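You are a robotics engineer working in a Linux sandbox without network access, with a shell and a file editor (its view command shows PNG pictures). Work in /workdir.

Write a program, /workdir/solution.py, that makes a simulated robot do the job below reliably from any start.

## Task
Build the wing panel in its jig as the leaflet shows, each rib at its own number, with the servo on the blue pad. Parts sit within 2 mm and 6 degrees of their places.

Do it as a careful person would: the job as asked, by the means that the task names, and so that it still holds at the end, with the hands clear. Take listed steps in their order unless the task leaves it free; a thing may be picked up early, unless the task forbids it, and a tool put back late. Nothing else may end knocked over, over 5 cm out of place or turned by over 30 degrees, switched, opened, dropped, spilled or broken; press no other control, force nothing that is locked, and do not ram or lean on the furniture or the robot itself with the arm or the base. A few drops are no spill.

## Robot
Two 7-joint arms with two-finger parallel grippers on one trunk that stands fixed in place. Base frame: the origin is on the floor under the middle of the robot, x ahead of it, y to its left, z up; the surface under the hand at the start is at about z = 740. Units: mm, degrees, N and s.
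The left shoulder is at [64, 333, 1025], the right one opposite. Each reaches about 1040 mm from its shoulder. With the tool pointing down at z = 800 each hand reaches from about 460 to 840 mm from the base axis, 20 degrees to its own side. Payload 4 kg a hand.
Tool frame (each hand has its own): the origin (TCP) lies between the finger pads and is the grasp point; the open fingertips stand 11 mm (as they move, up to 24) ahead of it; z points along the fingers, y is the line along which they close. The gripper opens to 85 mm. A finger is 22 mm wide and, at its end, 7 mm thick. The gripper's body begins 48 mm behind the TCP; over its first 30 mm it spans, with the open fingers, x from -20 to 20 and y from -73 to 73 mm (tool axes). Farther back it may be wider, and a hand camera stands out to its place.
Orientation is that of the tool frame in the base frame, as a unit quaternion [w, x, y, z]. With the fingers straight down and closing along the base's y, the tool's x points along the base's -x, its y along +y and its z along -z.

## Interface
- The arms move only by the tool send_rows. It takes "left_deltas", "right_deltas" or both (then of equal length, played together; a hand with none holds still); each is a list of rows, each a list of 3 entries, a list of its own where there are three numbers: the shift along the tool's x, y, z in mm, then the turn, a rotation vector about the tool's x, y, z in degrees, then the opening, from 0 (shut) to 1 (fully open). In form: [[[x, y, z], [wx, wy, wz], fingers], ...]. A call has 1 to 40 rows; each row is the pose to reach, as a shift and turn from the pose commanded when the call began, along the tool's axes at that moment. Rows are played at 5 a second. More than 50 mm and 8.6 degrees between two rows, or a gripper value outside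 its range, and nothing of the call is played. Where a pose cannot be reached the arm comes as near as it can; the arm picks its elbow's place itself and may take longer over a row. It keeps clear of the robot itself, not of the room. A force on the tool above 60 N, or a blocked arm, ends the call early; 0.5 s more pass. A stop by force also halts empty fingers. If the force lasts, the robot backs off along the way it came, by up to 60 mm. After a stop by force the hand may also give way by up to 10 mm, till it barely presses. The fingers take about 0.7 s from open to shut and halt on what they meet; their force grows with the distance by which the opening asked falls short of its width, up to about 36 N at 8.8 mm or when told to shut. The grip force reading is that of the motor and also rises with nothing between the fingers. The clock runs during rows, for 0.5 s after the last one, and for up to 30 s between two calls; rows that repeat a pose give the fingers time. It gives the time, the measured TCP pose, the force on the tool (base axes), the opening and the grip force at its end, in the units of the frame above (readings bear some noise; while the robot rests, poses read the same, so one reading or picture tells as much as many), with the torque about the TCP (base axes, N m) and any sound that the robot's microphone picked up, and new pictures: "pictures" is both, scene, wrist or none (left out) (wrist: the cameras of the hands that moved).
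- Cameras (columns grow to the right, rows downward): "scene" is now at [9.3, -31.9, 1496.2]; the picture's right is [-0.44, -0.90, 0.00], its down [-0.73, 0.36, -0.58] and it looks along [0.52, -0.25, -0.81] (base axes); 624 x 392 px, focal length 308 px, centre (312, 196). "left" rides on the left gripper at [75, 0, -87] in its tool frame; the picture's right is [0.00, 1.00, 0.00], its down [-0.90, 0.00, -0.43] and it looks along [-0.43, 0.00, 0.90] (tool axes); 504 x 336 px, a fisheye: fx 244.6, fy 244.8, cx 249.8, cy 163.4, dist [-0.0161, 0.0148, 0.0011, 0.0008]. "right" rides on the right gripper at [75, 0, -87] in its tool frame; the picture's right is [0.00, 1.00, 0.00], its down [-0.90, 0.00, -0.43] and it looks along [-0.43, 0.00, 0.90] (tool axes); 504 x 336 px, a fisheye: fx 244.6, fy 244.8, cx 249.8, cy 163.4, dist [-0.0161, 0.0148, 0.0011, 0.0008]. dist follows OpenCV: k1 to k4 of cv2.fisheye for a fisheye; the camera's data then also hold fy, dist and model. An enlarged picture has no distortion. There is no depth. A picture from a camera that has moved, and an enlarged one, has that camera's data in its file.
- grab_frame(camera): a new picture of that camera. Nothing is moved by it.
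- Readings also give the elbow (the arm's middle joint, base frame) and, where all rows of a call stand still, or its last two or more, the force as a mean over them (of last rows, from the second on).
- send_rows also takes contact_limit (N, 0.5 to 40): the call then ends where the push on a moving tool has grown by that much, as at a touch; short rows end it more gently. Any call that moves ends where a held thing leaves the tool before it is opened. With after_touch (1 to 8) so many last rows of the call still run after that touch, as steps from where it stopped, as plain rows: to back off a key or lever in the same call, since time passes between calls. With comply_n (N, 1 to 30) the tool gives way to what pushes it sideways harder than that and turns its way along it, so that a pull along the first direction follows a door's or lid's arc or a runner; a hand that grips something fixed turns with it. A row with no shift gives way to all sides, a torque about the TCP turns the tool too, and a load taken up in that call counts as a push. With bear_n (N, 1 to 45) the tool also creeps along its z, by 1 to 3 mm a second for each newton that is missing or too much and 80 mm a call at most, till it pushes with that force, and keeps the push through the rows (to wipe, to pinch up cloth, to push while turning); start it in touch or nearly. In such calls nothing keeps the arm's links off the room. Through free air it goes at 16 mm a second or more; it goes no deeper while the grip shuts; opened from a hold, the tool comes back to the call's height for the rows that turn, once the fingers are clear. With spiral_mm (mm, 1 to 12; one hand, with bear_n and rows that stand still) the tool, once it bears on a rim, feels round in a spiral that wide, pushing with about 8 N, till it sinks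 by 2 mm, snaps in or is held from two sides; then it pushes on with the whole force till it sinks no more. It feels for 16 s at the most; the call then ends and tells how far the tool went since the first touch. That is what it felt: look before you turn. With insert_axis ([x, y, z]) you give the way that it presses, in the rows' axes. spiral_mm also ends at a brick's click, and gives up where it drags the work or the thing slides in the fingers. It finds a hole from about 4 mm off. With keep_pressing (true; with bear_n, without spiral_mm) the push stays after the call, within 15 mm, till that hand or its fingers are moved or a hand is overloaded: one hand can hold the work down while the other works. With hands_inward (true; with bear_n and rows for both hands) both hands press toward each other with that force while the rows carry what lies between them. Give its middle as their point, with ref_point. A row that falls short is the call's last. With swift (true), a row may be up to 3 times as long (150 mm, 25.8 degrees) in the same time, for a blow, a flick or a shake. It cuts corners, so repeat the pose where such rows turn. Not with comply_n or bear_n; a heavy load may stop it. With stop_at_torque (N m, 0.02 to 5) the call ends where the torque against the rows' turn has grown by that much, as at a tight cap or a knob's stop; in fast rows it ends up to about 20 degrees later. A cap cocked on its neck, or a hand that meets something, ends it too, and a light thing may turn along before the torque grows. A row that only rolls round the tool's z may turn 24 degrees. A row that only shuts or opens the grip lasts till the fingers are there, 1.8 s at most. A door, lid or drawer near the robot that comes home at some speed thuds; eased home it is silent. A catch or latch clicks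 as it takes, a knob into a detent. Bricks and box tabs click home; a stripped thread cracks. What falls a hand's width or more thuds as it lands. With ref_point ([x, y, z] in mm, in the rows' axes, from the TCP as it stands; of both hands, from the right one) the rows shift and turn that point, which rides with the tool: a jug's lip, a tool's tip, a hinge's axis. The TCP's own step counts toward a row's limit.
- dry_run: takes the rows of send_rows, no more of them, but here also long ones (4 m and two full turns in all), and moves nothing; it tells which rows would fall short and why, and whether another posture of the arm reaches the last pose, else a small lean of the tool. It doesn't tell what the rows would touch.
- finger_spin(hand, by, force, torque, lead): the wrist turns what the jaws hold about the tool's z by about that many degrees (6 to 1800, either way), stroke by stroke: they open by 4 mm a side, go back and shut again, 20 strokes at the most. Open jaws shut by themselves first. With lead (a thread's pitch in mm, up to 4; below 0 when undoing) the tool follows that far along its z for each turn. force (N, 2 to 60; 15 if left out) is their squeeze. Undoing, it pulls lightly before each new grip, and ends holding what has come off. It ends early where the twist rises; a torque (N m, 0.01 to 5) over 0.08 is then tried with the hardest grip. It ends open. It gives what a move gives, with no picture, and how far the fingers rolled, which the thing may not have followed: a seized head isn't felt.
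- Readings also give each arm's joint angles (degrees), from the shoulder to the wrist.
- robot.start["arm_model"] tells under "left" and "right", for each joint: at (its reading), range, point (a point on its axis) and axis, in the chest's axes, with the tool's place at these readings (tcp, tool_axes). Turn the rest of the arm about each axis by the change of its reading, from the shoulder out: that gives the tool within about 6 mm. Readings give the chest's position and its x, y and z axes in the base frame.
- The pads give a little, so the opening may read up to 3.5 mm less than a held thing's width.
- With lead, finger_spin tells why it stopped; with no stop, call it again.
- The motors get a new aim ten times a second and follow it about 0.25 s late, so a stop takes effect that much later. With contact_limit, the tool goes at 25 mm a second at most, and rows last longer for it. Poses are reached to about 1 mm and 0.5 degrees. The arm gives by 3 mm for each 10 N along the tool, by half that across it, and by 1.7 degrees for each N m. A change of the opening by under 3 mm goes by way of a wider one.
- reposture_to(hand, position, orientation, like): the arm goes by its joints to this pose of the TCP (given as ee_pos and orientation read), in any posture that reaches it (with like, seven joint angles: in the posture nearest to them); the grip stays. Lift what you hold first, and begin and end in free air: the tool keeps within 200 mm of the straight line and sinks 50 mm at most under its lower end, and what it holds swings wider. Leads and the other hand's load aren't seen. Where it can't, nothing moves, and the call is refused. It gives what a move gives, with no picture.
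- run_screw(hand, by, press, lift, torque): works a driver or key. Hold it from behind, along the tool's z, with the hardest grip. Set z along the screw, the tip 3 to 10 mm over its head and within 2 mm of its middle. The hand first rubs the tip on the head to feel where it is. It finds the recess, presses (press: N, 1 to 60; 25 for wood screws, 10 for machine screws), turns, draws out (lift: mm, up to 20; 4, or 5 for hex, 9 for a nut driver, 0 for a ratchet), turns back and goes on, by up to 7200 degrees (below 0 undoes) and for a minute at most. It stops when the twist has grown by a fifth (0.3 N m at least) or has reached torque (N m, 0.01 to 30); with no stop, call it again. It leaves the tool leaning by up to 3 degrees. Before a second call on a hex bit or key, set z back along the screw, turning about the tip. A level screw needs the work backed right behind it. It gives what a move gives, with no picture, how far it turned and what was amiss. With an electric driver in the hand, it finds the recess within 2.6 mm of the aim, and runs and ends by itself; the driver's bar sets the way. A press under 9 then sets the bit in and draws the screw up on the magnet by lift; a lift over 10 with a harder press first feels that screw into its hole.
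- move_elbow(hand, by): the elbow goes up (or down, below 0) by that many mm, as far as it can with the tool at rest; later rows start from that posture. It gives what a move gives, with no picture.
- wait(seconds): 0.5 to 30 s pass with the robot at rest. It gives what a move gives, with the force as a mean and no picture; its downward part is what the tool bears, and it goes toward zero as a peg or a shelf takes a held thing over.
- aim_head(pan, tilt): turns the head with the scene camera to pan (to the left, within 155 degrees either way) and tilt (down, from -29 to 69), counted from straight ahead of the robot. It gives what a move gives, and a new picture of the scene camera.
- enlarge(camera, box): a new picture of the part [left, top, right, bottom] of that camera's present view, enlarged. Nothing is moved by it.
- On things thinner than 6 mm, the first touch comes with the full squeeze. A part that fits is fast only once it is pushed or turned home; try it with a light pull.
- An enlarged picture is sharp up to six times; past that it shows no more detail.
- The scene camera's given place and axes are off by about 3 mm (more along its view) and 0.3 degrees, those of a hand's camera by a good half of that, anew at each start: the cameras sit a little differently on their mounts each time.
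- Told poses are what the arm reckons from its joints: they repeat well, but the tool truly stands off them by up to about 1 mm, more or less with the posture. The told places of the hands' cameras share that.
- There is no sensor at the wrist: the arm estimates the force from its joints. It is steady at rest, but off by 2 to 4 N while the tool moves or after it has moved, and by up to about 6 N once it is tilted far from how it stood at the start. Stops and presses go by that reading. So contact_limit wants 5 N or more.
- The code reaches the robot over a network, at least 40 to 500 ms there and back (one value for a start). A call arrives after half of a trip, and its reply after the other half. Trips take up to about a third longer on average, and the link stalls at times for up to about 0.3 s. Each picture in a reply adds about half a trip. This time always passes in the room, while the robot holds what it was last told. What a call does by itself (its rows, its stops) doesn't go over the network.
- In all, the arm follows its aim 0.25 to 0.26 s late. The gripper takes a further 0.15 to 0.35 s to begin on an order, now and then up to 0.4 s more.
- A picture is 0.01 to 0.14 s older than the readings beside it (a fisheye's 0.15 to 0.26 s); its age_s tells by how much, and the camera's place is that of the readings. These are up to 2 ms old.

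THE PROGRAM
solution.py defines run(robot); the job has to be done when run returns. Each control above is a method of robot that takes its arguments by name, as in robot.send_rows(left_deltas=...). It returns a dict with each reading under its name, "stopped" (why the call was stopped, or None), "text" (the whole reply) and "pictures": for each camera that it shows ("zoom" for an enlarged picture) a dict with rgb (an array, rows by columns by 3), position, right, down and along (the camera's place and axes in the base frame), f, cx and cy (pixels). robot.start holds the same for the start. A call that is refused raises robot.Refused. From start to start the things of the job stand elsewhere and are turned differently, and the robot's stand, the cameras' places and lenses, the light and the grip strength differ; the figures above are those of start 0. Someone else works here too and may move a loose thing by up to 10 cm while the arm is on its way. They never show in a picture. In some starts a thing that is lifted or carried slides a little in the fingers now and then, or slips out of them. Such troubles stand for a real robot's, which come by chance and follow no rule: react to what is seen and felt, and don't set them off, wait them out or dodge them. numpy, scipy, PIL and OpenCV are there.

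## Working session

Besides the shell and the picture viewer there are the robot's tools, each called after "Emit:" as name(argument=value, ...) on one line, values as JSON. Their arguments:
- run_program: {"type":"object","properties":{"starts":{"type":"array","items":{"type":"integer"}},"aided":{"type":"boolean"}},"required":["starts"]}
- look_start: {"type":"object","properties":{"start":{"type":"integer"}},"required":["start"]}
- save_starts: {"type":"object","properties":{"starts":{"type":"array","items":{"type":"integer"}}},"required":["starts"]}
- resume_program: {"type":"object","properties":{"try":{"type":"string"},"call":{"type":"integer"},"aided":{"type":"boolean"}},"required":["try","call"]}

Start 0 reads:
time_s: 0.0
left_ee_pos: [373.1, -47.5, 1059.1]
left_orientation: [0.0, 0.0, 1.0, 0.0]
left_force: [0.0, 0.0, 0.0]
left_ft_torque: [0.0, 0.0, 0.0]
left_finger_gap: 85.2
left_grasp_force: 0.1
left_joint angles: [52.0, 25.0, 2.9, 71.9, -1.2, 83.1, 130.8]
left_elbow: [174.0, 193.0, 1406.0]
right_ee_pos: [436.6, -450.0, 1076.1]
right_orientation: [0.001, 0.0, 1.0, -0.001]
right_force: [0.0, 0.0, 0.0]
right_ft_torque: [0.0, 0.0, 0.0]
right_finger_gap: 85.2
right_grasp_force: 0.1
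right_joint angles: [24.2, 15.3, 55.5, 89.1, -12.6, 82.2, -147.9]
right_elbow: [169.1, -289.9, 1429.1]
chest position: [0.1, -0.0, 1024.8]
chest axes: [[1.0, 0.0, 0.0], [0.0, 1.0, 0.0], [0.0, 0.0, 1.0]]
head pan, tilt: [-26.0, 54.4]
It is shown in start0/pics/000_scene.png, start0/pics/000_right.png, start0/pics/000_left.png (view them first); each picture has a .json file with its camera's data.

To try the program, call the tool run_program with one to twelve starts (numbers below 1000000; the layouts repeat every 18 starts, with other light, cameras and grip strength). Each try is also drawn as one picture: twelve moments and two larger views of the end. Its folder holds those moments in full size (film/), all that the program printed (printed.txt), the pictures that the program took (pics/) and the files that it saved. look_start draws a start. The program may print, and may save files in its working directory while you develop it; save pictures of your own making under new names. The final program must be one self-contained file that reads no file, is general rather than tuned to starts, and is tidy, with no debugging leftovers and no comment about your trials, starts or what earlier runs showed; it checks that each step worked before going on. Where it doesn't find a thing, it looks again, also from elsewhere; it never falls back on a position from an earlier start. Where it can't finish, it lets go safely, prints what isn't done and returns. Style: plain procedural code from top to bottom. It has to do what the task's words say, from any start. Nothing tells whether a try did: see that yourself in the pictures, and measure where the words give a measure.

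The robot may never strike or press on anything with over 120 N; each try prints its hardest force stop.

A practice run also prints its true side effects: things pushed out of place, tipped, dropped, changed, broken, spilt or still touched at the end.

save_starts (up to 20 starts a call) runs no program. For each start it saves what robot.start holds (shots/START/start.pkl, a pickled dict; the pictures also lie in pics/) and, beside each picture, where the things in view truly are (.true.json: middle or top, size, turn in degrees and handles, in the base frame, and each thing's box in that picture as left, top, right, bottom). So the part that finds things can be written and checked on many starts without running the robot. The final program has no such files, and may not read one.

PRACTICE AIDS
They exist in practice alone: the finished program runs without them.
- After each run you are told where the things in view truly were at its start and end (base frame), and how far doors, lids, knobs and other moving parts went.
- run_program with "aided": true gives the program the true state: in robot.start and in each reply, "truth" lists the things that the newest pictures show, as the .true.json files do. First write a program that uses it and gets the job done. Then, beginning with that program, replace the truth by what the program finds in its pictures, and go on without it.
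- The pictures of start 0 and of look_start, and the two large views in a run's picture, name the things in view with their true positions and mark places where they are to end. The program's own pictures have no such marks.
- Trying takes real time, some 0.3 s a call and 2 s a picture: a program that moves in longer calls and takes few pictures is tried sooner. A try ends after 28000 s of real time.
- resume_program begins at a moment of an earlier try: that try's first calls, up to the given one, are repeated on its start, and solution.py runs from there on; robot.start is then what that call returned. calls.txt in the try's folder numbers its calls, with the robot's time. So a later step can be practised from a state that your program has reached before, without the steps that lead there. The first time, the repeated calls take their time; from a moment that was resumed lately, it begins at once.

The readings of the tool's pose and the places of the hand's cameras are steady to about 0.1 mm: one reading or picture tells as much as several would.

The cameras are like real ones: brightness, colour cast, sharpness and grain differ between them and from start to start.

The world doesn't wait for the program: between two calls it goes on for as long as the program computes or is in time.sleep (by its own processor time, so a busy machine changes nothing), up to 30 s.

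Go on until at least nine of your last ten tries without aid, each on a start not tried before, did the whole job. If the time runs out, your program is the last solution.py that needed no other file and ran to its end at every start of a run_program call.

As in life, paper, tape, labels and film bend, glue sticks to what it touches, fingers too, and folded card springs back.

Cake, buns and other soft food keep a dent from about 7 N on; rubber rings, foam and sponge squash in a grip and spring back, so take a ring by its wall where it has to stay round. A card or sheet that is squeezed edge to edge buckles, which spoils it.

```bash
cd /workdir; ls -laR . | head -50; cat start0/pics/*.json
```

```text
.:
total 16
drwxr-xr-x  4 agent agent 4096 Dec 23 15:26 .
drwxr-xr-x 22 root  root  4096 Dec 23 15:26 ..
drwxr-xr-x  2 agent agent 4096 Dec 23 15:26 pics
drwxr-xr-x  3 agent agent 4096 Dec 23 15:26 start0

./pics:
total 8
drwxr-xr-x 2 agent agent 4096 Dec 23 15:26 .
drwxr-xr-x 4 agent agent 4096 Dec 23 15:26 ..

./start0:
total 12
drwxr-xr-x 3 agent agent 4096 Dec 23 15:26 .
drwxr-xr-x 4 agent agent 4096 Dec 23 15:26 ..
drwxr-xr-x 2 agent agent 4096 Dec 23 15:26 pics

./start0/pics:
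total 888
drwxr-xr-x 2 agent agent   4096 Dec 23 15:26 .
drwxr-xr-x 3 agent agent   4096 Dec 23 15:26 ..
-rw-r--r-- 1 agent agent    270 Jan  1  1970 000_left.json
-rw-r--r-- 1 agent agent 243974 Jan  1  1970 000_left.png
-rw-r--r-- 1 agent agent    272 Jan  1  1970 000_right.json
-rw-r--r-- 1 agent agent 261838 Jan  1  1970 000_right.png
-rw-r--r-- 1 agent agent    194 Jan  1  1970 000_scene.json
-rw-r--r-- 1 agent agent 380777 Jan  1  1970 000_scene.png
{"position": [298.4, -47.8, 1147.5], "right": [0.001, 1.0, -0.0001], "down": [0.9026, -0.0008, 0.4305], "along": [0.4305, -0.0005, -0.9026], "f": 244.6, "cx": 249.8, "cy": 163.4, "fy": 244.8, "dist": [-0.0161, 0.0148, 0.0011, 0.0008], "model": "fisheye", "age_s": 0.239}{"position": [361.6, -449.8, 1163.8], "right": [0.0008, 1.0, -0.0012], "down": [0.9024, -0.0003, 0.4309], "along": [0.4309, -0.0014, -0.9024], "f": 244.6, "cx": 249.8, "cy": 163.4, "fy": 244.8, "dist": [-0.0161, 0.0148, 0.0011, 0.0008], "model": "fisheye", "age_s": 0.224}{"position": [9.3, -31.9, 1496.2], "right": [-0.4381, -0.8989, 0.0], "down": [-0.7311, 0.3563, -0.5818], "along": [0.523, -0.2549, -0.8133], "f": 307.7, "cx": 312.0, "cy": 196.0, "age_s": 0.026}
```

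View /workdir/start0/pics/000_scene.png

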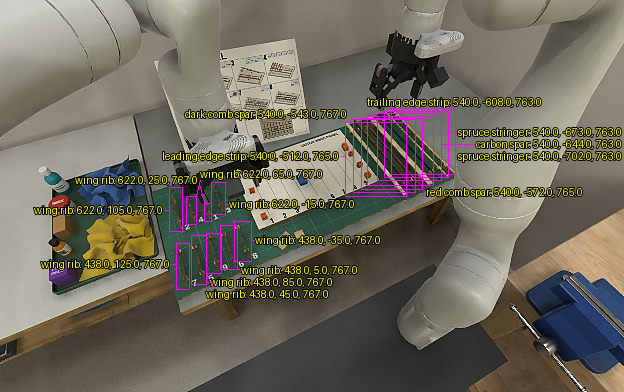

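View /workdir/start0/pics/000_right.png

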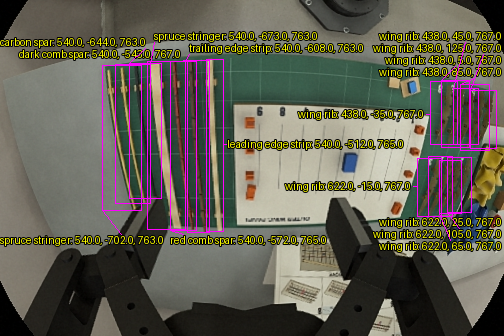

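View /workdir/start0/pics/000_left.png

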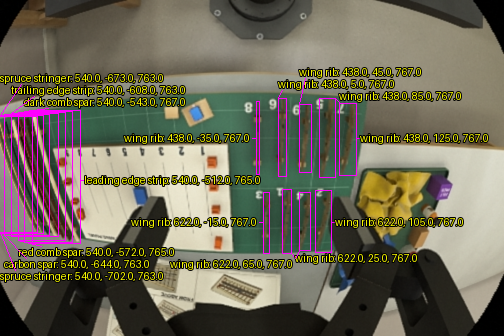

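Emit:
save_starts(starts=[0,1,2,3,4,5,6,7,8,9,10,11,12,13,14,15,16,17])

```text
shots/0: start.pkl, pics/000_scene.true.json, pics/000_right.true.json, pics/000_left.true.json
shots/1: start.pkl, pics/000_scene.true.json, pics/000_right.true.json, pics/000_left.true.json
shots/2: start.pkl, pics/000_scene.true.json, pics/000_right.true.json, pics/000_left.true.json
shots/3: start.pkl, pics/000_scene.true.json, pics/000_right.true.json, pics/000_left.true.json
shots/4: start.pkl, pics/000_scene.true.json, pics/000_right.true.json, pics/000_left.true.json
shots/5: start.pkl, pics/000_scene.true.json, pics/000_right.true.json, pics/000_left.true.json
shots/6: start.pkl, pics/000_scene.true.json, pics/000_right.true.json, pics/000_left.true.json
shots/7: start.pkl, pics/000_scene.true.json, pics/000_right.true.json, pics/000_left.true.json
shots/8: start.pkl, pics/000_scene.true.json, pics/000_right.true.json, pics/000_left.true.json
shots/9: start.pkl, pics/000_scene.true.json, pics/000_right.true.json, pics/000_left.true.json
shots/10: start.pkl, pics/000_scene.true.json, pics/000_right.true.json, pics/000_left.true.json
shots/11: start.pkl, pics/000_scene.true.json, pics/000_right.true.json, pics/000_left.true.json
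shots/12: start.pkl, pics/000_scene.true.json, pics/000_right.true.json, pics/000_left.true.json
shots/13: start.pkl, pics/000_scene.true.json, pics/000_right.true.json, pics/000_left.true.json
shots/14: start.pkl, pics/000_scene.true.json, pics/000_right.true.json, pics/000_left.true.json
shots/15: start.pkl, pics/000_scene.true.json, pics/000_right.true.json, pics/000_left.true.json
shots/16: start.pkl, pics/000_scene.true.json, pics/000_right.true.json, pics/000_left.true.json
shots/17: start.pkl, pics/000_scene.true.json, pics/000_right.true.json, pics/000_left.true.json
```

```bash
cd /workdir; ls -R shots | head -40; nproc; free -g; python3 -c "import cv2,numpy,scipy;print(cv2.__version__,numpy.__version__,scipy.__version__)"; pip list 2>/dev/null
```

```text
shots:
0
1
10
11
12
13
14
15
16
17
2
3
4
5
6
7
8
9

shots/0:
pics
start.pkl

shots/0/pics:
000_left.json
000_left.png
000_left.true.json
000_right.json
000_right.png
000_right.true.json
000_scene.json
000_scene.png
000_scene.true.json

shots/1:
pics
start.pkl

shots/1/pics:
2
               total        used        free      shared  buff/cache   available
Mem:               3           0           3           0           0           3
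Swap:              0           0           0
4.12.0 2.3.5 1.16.1
```

```bash
cd /workdir; cat shots/0/pics/000_scene.true.json; echo; python3 -c "
import pickle
d=pickle.load(open('shots/0/start.pkl','rb'))
for k,v in d.items():
    if k=='pictures':
        for c,p in v.items(): print(c,{a:(b if a!='rgb' else b.shape) for a,b in p.items()})
    else: print(k,v)
"; which gcc g++ cc; python3 --version; python3 -c "import torch" ; python3 -c "import sklearn"; python3 -c "import matplotlib"
```

```text
{"time_s": 0.0, "things": [{"name": "leading edge strip", "centre": [540.0, -512.0, 765.0], "size": [344.0, 8.0, 9.0], "yaw": -180.0, "tilt": 0, "foot_top_z": [761.0, 770.0], "box": [345, 122, 406, 196]}, {"name": "dark comb spar", "centre": [540.0, -543.0, 767.0], "size": [344.0, 5.0, 13.0], "yaw": 180.0, "tilt": 0, "foot_top_z": [761.0, 774.0], "box": [353, 119, 415, 192]}, {"name": "red comb spar", "centre": [540.0, -572.0, 765.0], "size": [344.0, 3.0, 9.0], "yaw": 180.0, "tilt": 0, "foot_top_z": [761.0, 770.0], "box": [361, 118, 422, 189]}, {"name": "trailing edge strip", "centre": [540.0, -608.0, 763.0], "size": [344.0, 18.0, 5.0], "yaw": -180.0, "tilt": 0, "foot_top_z": [761.0, 766.0], "box": [367, 116, 433, 185]}, {"name": "carbon spar", "centre": [540.0, -644.0, 763.0], "size": [344.0, 5.0, 5.0], "yaw": 180.0, "tilt": 0, "foot_top_z": [761.0, 766.0], "box": [377, 113, 441, 180]}, {"name": "spruce stringer", "centre": [540.0, -673.0, 763.0], "size": [344.0, 4.0, 4.0], "yaw": 180.0, "tilt": 0, "foot_top_z": [761.0, 765.0], "box": [384, 111, 448, 177]}, {"name": "spruce stringer", "centre": [540.0, -702.0, 763.0], "size": [344.0, 4.0, 4.0], "yaw": 180.0, "tilt": 0, "foot_top_z": [761.0, 765.0], "box": [391, 108, 455, 174]}, {"name": "wing rib", "centre": [622.0, 25.0,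 767.0], "size": [3.0, 170.0, 21.0], "yaw": -90.0, "tilt": 0, "foot_top_z": [757.0, 778.0], "box": [204, 203, 211, 221]}, {"name": "wing rib", "centre": [622.0, 105.0, 767.0], "size": [3.0, 164.0, 21.0], "yaw": -90.0, "tilt": 0, "foot_top_z": [757.0, 778.0], "box": [169, 187, 182, 231]}, {"name": "wing rib", "centre": [622.0, -15.0, 767.0], "size": [3.0, 158.0, 21.0], "yaw": -90.0, "tilt": 0, "foot_top_z": [757.0, 778.0], "box": [211, 182, 225, 214]}, {"name": "wing rib", "centre": [622.0, 65.0, 767.0], "size": [3.0, 152.0, 21.0], "yaw": -90.0, "tilt": 0, "foot_top_z": [757.0, 778.0], "box": [186, 196, 196, 224]}, {"name": "wing rib", "centre": [438.0, 85.0, 767.0], "size": [3.0, 146.0, 21.0], "yaw": -90.0, "tilt": 0, "foot_top_z": [757.0, 778.0], "box": [191, 235, 206, 284]}, {"name": "wing rib", "centre": [438.0, 5.0, 767.0], "size": [3.0, 140.0, 21.0], "yaw": -90.0, "tilt": 0, "foot_top_z": [757.0, 778.0], "box": [220, 225, 237, 269]}, {"name": "wing rib", "centre": [438.0, 125.0, 767.0], "size": [3.0, 134.0, 21.0], "yaw": -90.0, "tilt": 0, "foot_top_z": [757.0, 778.0], "box": [176, 243, 189, 289]}, {"name": "wing rib", "centre": [438.0, -35.0, 767.0], "size": [3.0, 128.0, 21.0], "yaw": -90.0, "tilt": 0, "foot_top_z": [757.0, 778.0], "box": [234, 221, 251, 261]}, {"name": "wing rib", "centre": [438.0, 45.0, 767.0], "size": [3.0, 122.0, 21.0], "yaw": -90.0, "tilt": 0, "foot_top_z": [757.0, 778.0], "box": [206, 233, 221, 273]}]}
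stopped None
text time_s: 0.0
left_ee_pos: [373.1, -47.5, 1059.1]
left_orientation: [0.0, 0.0, 1.0, 0.0]
left_force: [0.0, 0.0, 0.0]
left_ft_torque: [0.0, 0.0, 0.0]
left_finger_gap: 85.2
left_grasp_force: 0.1
left_joint angles: [52.0, 25.0, 2.9, 71.9, -1.2, 83.1, 130.8]
left_elbow: [174.0, 193.0, 1406.0]
right_ee_pos: [436.6, -450.0, 1076.1]
right_orientation: [0.001, 0.0, 1.0, -0.001]
right_force: [0.0, 0.0, 0.0]
right_ft_torque: [0.0, 0.0, 0.0]
right_finger_gap: 85.2
right_grasp_force: 0.1
right_joint angles: [24.2, 15.3, 55.5, 89.1, -12.6, 82.2, -147.9]
right_elbow: [169.1, -289.9, 1429.1]
chest position: [0.1, -0.0, 1024.8]
chest axes: [[1.0, 0.0, 0.0], [0.0, 1.0, 0.0], [0.0, 0.0, 1.0]]
head pan, tilt: [-26.0, 54.4]
time_s 0.0
left_ee_pos [373.1, -47.5, 1059.1]
left_orientation [0.0, 0.0, 1.0, 0.0]
left_force [0.0, 0.0, 0.0]
left_ft_torque [0.0, 0.0, 0.0]
left_finger_gap 85.2
left_grasp_force 0.1
left_joint angles [52.0, 25.0, 2.9, 71.9, -1.2, 83.1, 130.8]
left_elbow [174.0, 193.0, 1406.0]
right_ee_pos [436.6, -450.0, 1076.1]
right_orientation [0.001, 0.0, 1.0, -0.001]
right_force [0.0, 0.0, 0.0]
right_ft_torque [0.0, 0.0, 0.0]
right_finger_gap 85.2
right_grasp_force 0.1
right_joint angles [24.2, 15.3, 55.5, 89.1, -12.6, 82.2, -147.9]
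right_elbow [169.1, -289.9, 1429.1]
chest position [0.1, -0.0, 1024.8]
chest axes [[1.0, 0.0, 0.0], [0.0, 1.0, 0.0], [0.0, 0.0, 1.0]]
head pan, tilt [-26.0, 54.4]
scene {'position': array([   9.3,  -31.9, 1496.2]), 'right': array([-0.4381, -0.8989,  0.    ]), 'down': array([-0.7311,  0.3563, -0.5818]), 'along': array([ 0.523 , -0.2549, -0.8133]), 'f': 307.7, 'cx': 312.0, 'cy': 196.0, 'age_s': 0.026, 'rgb': (392, 624, 3)}
right {'position': array([ 361.6, -449.8, 1163.8]), 'right': array([ 8.0e-04,  1.0e+00, -1.2e-03]), 'down': array([ 9.024e-01, -3.000e-04,  4.309e-01]), 'along': array([ 0.4309, -0.0014, -0.9024]), 'f': 244.6, 'cx': 249.8, 'cy': 163.4, 'fy': 244.8, 'dist': array([-0.0161,  0.0148,  0.0011,  0.0008]), 'model': 'fisheye', 'age_s': 0.224, 'rgb': (336, 504, 3)}
left {'position': array([ 298.4,  -47.8, 1147.5]), 'right': array([ 1.e-03,  1.e+00, -1.e-04]), 'down': array([ 9.026e-01, -8.000e-04,  4.305e-01]), 'along': array([ 4.305e-01, -5.000e-04, -9.026e-01]), 'f': 244.6, 'cx': 249.8, 'cy': 163.4, 'fy': 244.8, 'dist': array([-0.0161,  0.0148,  0.0011,  0.0008]), 'model': 'fisheye', 'age_s': 0.239, 'rgb': (336, 504, 3)}
arm_model {'left': {'at': [51.95, 24.99, 2.91, 71.87, -1.22, 83.14, 130.81], 'range': [[-175.0, 175.0], [-126.0, 126.0], [-175.0, 175.0], [2.0, 145.0], [-175.0, 175.0], [-117.0, 117.0], [-175.0, 175.0]], 'point': [[60.0, 330.0, -128.4], [64.2, 333.3, 0.0], [124.0, 267.2, 190.7], [174.0, 193.1, 381.2], [304.5, 32.3, 356.3], [373.1, -47.3, 343.7], [373.1, -47.5, 176.2]], 'axis': [[0.0, 0.0, -1.0], [0.7875, 0.6163, 0.0], [0.2604, -0.3327, 0.9064], [0.7581, 0.6518, 0.0215], [0.6492, -0.7512, -0.119], [0.7566, 0.6539, 0.0003], [0.0005, -0.0001, -1.0]], 'slides': [False, False, False, False, False, False, False], 'tcp': [373.1, -47.5, 34.2], 'tool_axes':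 [[-1.0, -0.0004, -0.0005], [-0.0004, 1.0, -0.0001], [0.0005, -0.0001, -1.0]]}, 'right': {'at': [24.18, 15.26, 55.48, 89.11, -12.62, 82.22, -147.91], 'range': [[-175.0, 175.0], [-126.0, 126.0], [-175.0, 175.0], [2.0, 145.0], [-175.0, 175.0], [-117.0, 117.0], [-175.0, 175.0]], 'point': [[60.0, -330.0, -128.4], [62.2, -334.9, 0.0], [115.3, -318.0, 203.0], [169.0, -290.0, 404.6], [347.2, -394.3, 375.2], [436.2, -449.8, 361.0], [436.5, -449.8, 193.5]], 'axis': [[0.0, 0.0, 1.0], [-0.4096, 0.9122, 0.0], [-0.24, -0.1078, -0.9648], [0.493, 0.8426, -0.2168], [-0.8399, 0.526, 0.1341], [0.5307, 0.8475, -0.0003], [-0.0009, 0.001, 1.0]], 'slides': [False, False, False, False, False, False, False], 'tcp': [436.6, -450.0, 51.5], 'tool_axes': [[-1.0, -0.0006, -0.0009], [-0.0006, 1.0, -0.001], [0.0009, -0.001, -1.0]]}}
Python 3.13.15which: no gcc in (/usr/local/sbin:/usr/local/bin:/usr/sbin:/usr/bin:/sbin:/bin)
which: no g++ in (/usr/local/sbin:/usr/local/bin:/usr/sbin:/usr/bin:/sbin:/bin)
which: no cc in (/usr/local/sbin:/usr/local/bin:/usr/sbin:/usr/bin:/sbin:/bin)
Traceback (most recent call last):
  File "<string>", line 1, in <module>
    import torch
ModuleNotFoundError: No module named 'torch'
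Traceback (most recent call last):
  File "<string>", line 1, in <module>
    import sklearn
ModuleNotFoundError: No module named 'sklearn'
Traceback (most recent call last):
  File "<string>", line 1, in <module>
    import matplotlib
ModuleNotFoundError: No module named 'matplotlib'
```

View /workdir/shots/0/pics/000_scene.png

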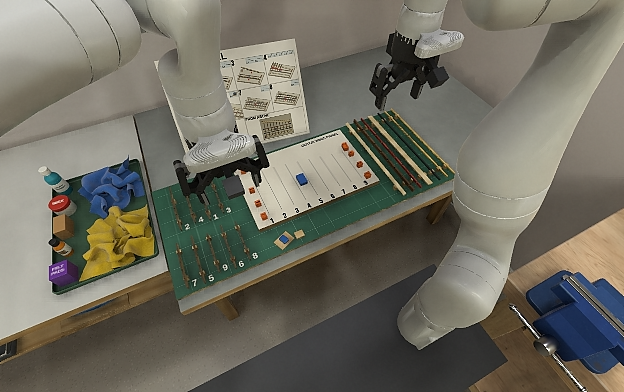

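```bash
cd /workdir; mkdir -p v; python3 -c "
from PIL import Image
for k in range(3):
    M=Image.new('RGB',(624*2,392*3))
    for i in range(6):
        M.paste(Image.open(f'shots/{k*6+i}/pics/000_scene.png'),((i%2)*624,(i//2)*392))
    M.save(f'v/m{k}.png')
"
python3 - <<'E'
import json
for s in range(18):
    T={}
    for c in ['scene','left','right']:
        for t in json.load(open(f'/workdir/shots/{s}/pics/000_{c}.true.json'))['things']:
            T[(t['name'],tuple(t['centre']))]=t
    print('---',s)
    for k,t in T.items():
        print('  ',t['name'],t['centre'],t['size'],t['yaw'],t['tilt'],t['foot_top_z'], {a:b for a,b in t.items() if a not in ('name','centre','size','yaw','tilt','foot_top_z','box')})
    if s>3: break
E
```

```text
--- 0
   leading edge strip [540.0, -512.0, 765.0] [344.0, 8.0, 9.0] -180.0 0 [761.0, 770.0] {}
   dark comb spar [540.0, -543.0, 767.0] [344.0, 5.0, 13.0] 180.0 0 [761.0, 774.0] {}
   red comb spar [540.0, -572.0, 765.0] [344.0, 3.0, 9.0] 180.0 0 [761.0, 770.0] {}
   trailing edge strip [540.0, -608.0, 763.0] [344.0, 18.0, 5.0] -180.0 0 [761.0, 766.0] {}
   carbon spar [540.0, -644.0, 763.0] [344.0, 5.0, 5.0] 180.0 0 [761.0, 766.0] {}
   spruce stringer [540.0, -673.0, 763.0] [344.0, 4.0, 4.0] 180.0 0 [761.0, 765.0] {}
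   spruce stringer [540.0, -702.0, 763.0] [344.0, 4.0, 4.0] 180.0 0 [761.0, 765.0] {}
   wing rib [622.0, 25.0, 767.0] [3.0, 170.0, 21.0] -90.0 0 [757.0, 778.0] {}
   wing rib [622.0, 105.0, 767.0] [3.0, 164.0, 21.0] -90.0 0 [757.0, 778.0] {}
   wing rib [622.0, -15.0, 767.0] [3.0, 158.0, 21.0] -90.0 0 [757.0, 778.0] {}
   wing rib [622.0, 65.0, 767.0] [3.0, 152.0, 21.0] -90.0 0 [757.0, 778.0] {}
   wing rib [438.0, 85.0, 767.0] [3.0, 146.0, 21.0] -90.0 0 [757.0, 778.0] {}
   wing rib [438.0, 5.0, 767.0] [3.0, 140.0, 21.0] -90.0 0 [757.0, 778.0] {}
   wing rib [438.0, 125.0, 767.0] [3.0, 134.0, 21.0] -90.0 0 [757.0, 778.0] {}
   wing rib [438.0, -35.0, 767.0] [3.0, 128.0, 21.0] -90.0 0 [757.0, 778.0] {}
   wing rib [438.0, 45.0, 767.0] [3.0, 122.0, 21.0] -90.0 0 [757.0, 778.0] {}
--- 1
   leading edge strip [540.0, -562.0, 765.0] [344.0, 8.0, 9.0] -180.0 0 [761.0, 770.0] {}
   dark comb spar [344.0, -496.0, 747.0] [344.0, 5.0, 13.0] 89.0 0 [740.0, 753.0] {}
   red comb spar [540.0, -622.0, 765.0] [344.0, 3.0, 9.0] -180.0 0 [761.0, 770.0] {}
   trailing edge strip [540.0, -658.0, 763.0] [344.0, 18.0, 5.0] -180.0 0 [761.0, 766.0] {}
   carbon spar [503.0, -696.0, 751.0] [344.0, 5.0, 5.0] 5.0 0 [749.0, 754.0] {}
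   spruce stringer [650.0, -827.0, 742.0] [344.0, 4.0, 4.0] 178.0 0 [740.0, 744.0] {}
   spruce stringer [540.0, -752.0, 763.0] [344.0, 4.0, 4.0] -180.0 0 [761.0, 765.0] {}
   wing rib [622.0, -25.0, 767.0] [3.0, 170.0, 21.0] -90.0 0 [757.0, 778.0] {}
   wing rib [622.0, 55.0, 767.0] [3.0, 164.0, 21.0] -90.0 0 [757.0, 778.0] {}
   wing rib [622.0, -65.0, 767.0] [3.0, 158.0, 21.0] -90.0 0 [757.0, 778.0] {}
   wing rib [622.0, 15.0, 767.0] [3.0, 152.0, 21.0] -90.0 0 [757.0, 778.0] {}
   wing rib [438.0, 35.0, 767.0] [3.0, 146.0, 21.0] -90.0 0 [757.0, 778.0] {}
   wing rib [438.0, -45.0, 767.0] [3.0, 140.0, 21.0] -90.0 0 [757.0, 778.0] {}
   wing rib [438.0, 75.0, 767.0] [3.0, 134.0, 21.0] -90.0 0 [757.0, 778.0] {}
   wing rib [438.0, -85.0, 767.0] [3.0, 128.0, 21.0] -90.0 0 [757.0, 778.0] {}
   wing rib [438.0, -5.0, 767.0] [3.0, 122.0, 21.0] -90.0 0 [757.0, 778.0] {}
--- 2
   leading edge strip [540.0, -562.0, 765.0] [344.0, 8.0, 9.0] -180.0 0 [761.0, 770.0] {}
   dark comb spar [540.0, -593.0, 767.0] [344.0, 5.0, 13.0] -180.0 0 [761.0, 774.0] {}
   red comb spar [540.0, -622.0, 765.0] [344.0, 3.0, 9.0] -180.0 0 [761.0, 770.0] {}
   trailing edge strip [540.0, -658.0, 763.0] [344.0, 18.0, 5.0] -180.0 0 [761.0, 766.0] {}
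   carbon spar [540.0, -694.0, 763.0] [344.0, 5.0, 5.0] -180.0 0 [761.0, 766.0] {}
   spruce stringer [569.0, -856.0, 742.0] [344.0, 4.0, 4.0] 1.0 0 [740.0, 744.0] {}
   spruce stringer [540.0, -752.0, 763.0] [344.0, 4.0, 4.0] -180.0 0 [761.0, 765.0] {}
   wing rib [622.0, -25.0, 767.0] [3.0, 170.0, 21.0] -90.0 0 [757.0, 778.0] {}
   wing rib [622.0, 55.0, 767.0] [3.0, 164.0, 21.0] -90.0 0 [757.0, 778.0] {}
   wing rib [622.0, -65.0, 767.0] [3.0, 158.0, 21.0] -90.0 0 [757.0, 778.0] {}
   wing rib [622.0, 15.0, 767.0] [3.0, 152.0, 21.0] -90.0 0 [757.0, 778.0] {}
   wing rib [438.0, 35.0, 767.0] [3.0, 146.0, 21.0] -90.0 0 [757.0, 778.0] {}
   wing rib [438.0, -45.0, 767.0] [3.0, 140.0, 21.0] -90.0 0 [757.0, 778.0] {}
   wing rib [438.0, 75.0, 767.0] [3.0, 134.0, 21.0] -90.0 0 [757.0, 778.0] {}
   wing rib [438.0, -85.0, 767.0] [3.0, 128.0, 21.0] -90.0 0 [757.0, 778.0] {}
   wing rib [438.0, -5.0, 767.0] [3.0, 122.0, 21.0] -90.0 0 [757.0, 778.0] {}
--- 3
   leading edge strip [540.0, -612.0, 765.0] [344.0, 8.0, 9.0] -180.0 0 [761.0, 770.0] {}
   dark comb spar [540.0, -643.0, 767.0] [344.0, 5.0, 13.0] -180.0 0 [761.0, 774.0] {}
   red comb spar [540.0, -672.0, 765.0] [344.0, 3.0, 9.0] -180.0 0 [761.0, 770.0] {}
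   trailing edge strip [540.0, -708.0, 763.0] [344.0, 18.0, 5.0] -180.0 0 [761.0, 766.0] {}
   carbon spar [540.0, -744.0, 763.0] [344.0, 5.0, 5.0] -180.0 0 [761.0, 766.0] {}
   spruce stringer [540.0, -773.0, 763.0] [344.0, 4.0, 4.0] -180.0 0 [761.0, 765.0] {}
   spruce stringer [540.0, -802.0, 763.0] [344.0, 4.0, 4.0] -180.0 0 [761.0, 765.0] {}
   wing rib [622.0, -75.0, 767.0] [3.0, 170.0, 21.0] -90.0 0 [757.0, 778.0] {}
   wing rib [622.0, 5.0, 767.0] [3.0, 164.0, 21.0] -90.0 0 [757.0, 778.0] {}
   wing rib [622.0, -115.0, 767.0] [3.0, 158.0, 21.0] -90.0 0 [757.0, 778.0] {}
   wing rib [622.0, -35.0, 767.0] [3.0, 152.0, 21.0] -90.0 0 [757.0, 778.0] {}
   wing rib [438.0, -15.0, 767.0] [3.0, 146.0, 21.0] -90.0 0 [757.0, 778.0] {}
   wing rib [438.0, -95.0, 767.0] [3.0, 140.0, 21.0] -90.0 0 [757.0, 778.0] {}
   wing rib [438.0, 25.0, 767.0] [3.0, 134.0, 21.0] -90.0 0 [757.0, 778.0] {}
   wing rib [438.0, -135.0, 767.0] [3.0, 128.0, 21.0] -90.0 0 [757.0, 778.0] {}
   wing rib [438.0, -55.0, 767.0] [3.0, 122.0, 21.0] -90.0 0 [757.0, 778.0] {}
--- 4
   leading edge strip [490.0, -512.0, 765.0] [344.0, 8.0, 9.0] -180.0 0 [761.0, 770.0] {}
   dark comb spar [490.0, -543.0, 767.0] [344.0, 5.0, 13.0] -180.0 0 [761.0, 774.0] {}
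   red comb spar [490.0, -572.0, 765.0] [344.0, 3.0, 9.0] -180.0 0 [761.0, 770.0] {}
   trailing edge strip [490.0, -608.0, 763.0] [344.0, 18.0, 5.0] -180.0 0 [761.0, 766.0] {}
   carbon spar [549.0, -733.0, 750.0] [344.0, 5.0, 5.0] -16.0 8 [740.0, 759.0] {}
   spruce stringer [490.0, -673.0, 763.0] [344.0, 4.0, 4.0] -180.0 0 [761.0, 765.0] {}
   spruce stringer [544.0, -748.0, 748.0] [344.0, 4.0, 4.0] -20.0 6 [740.0, 756.0] {}
   wing rib [572.0, 25.0, 767.0] [3.0, 170.0, 21.0] -90.0 0 [757.0, 778.0] {}
   wing rib [572.0, 105.0, 767.0] [3.0, 164.0, 21.0] -90.0 0 [757.0, 778.0] {}
   wing rib [572.0, -15.0, 767.0] [3.0, 158.0, 21.0] -90.0 0 [757.0, 778.0] {}
   wing rib [572.0, 65.0, 767.0] [3.0, 152.0, 21.0] -90.0 0 [757.0, 778.0] {}
   wing rib [388.0, 85.0, 767.0] [3.0, 146.0, 21.0] -90.0 0 [757.0, 778.0] {}
   wing rib [388.0, 5.0, 767.0] [3.0, 140.0, 21.0] -90.0 0 [757.0, 778.0] {}
   wing rib [388.0, 125.0, 767.0] [3.0, 134.0, 21.0] -90.0 0 [757.0, 778.0] {}
   wing rib [388.0, -35.0, 767.0] [3.0, 128.0, 21.0] -90.0 0 [757.0, 778.0] {}
   wing rib [388.0, 45.0, 767.0] [3.0, 122.0, 21.0] -90.0 0 [757.0, 778.0] {}
```

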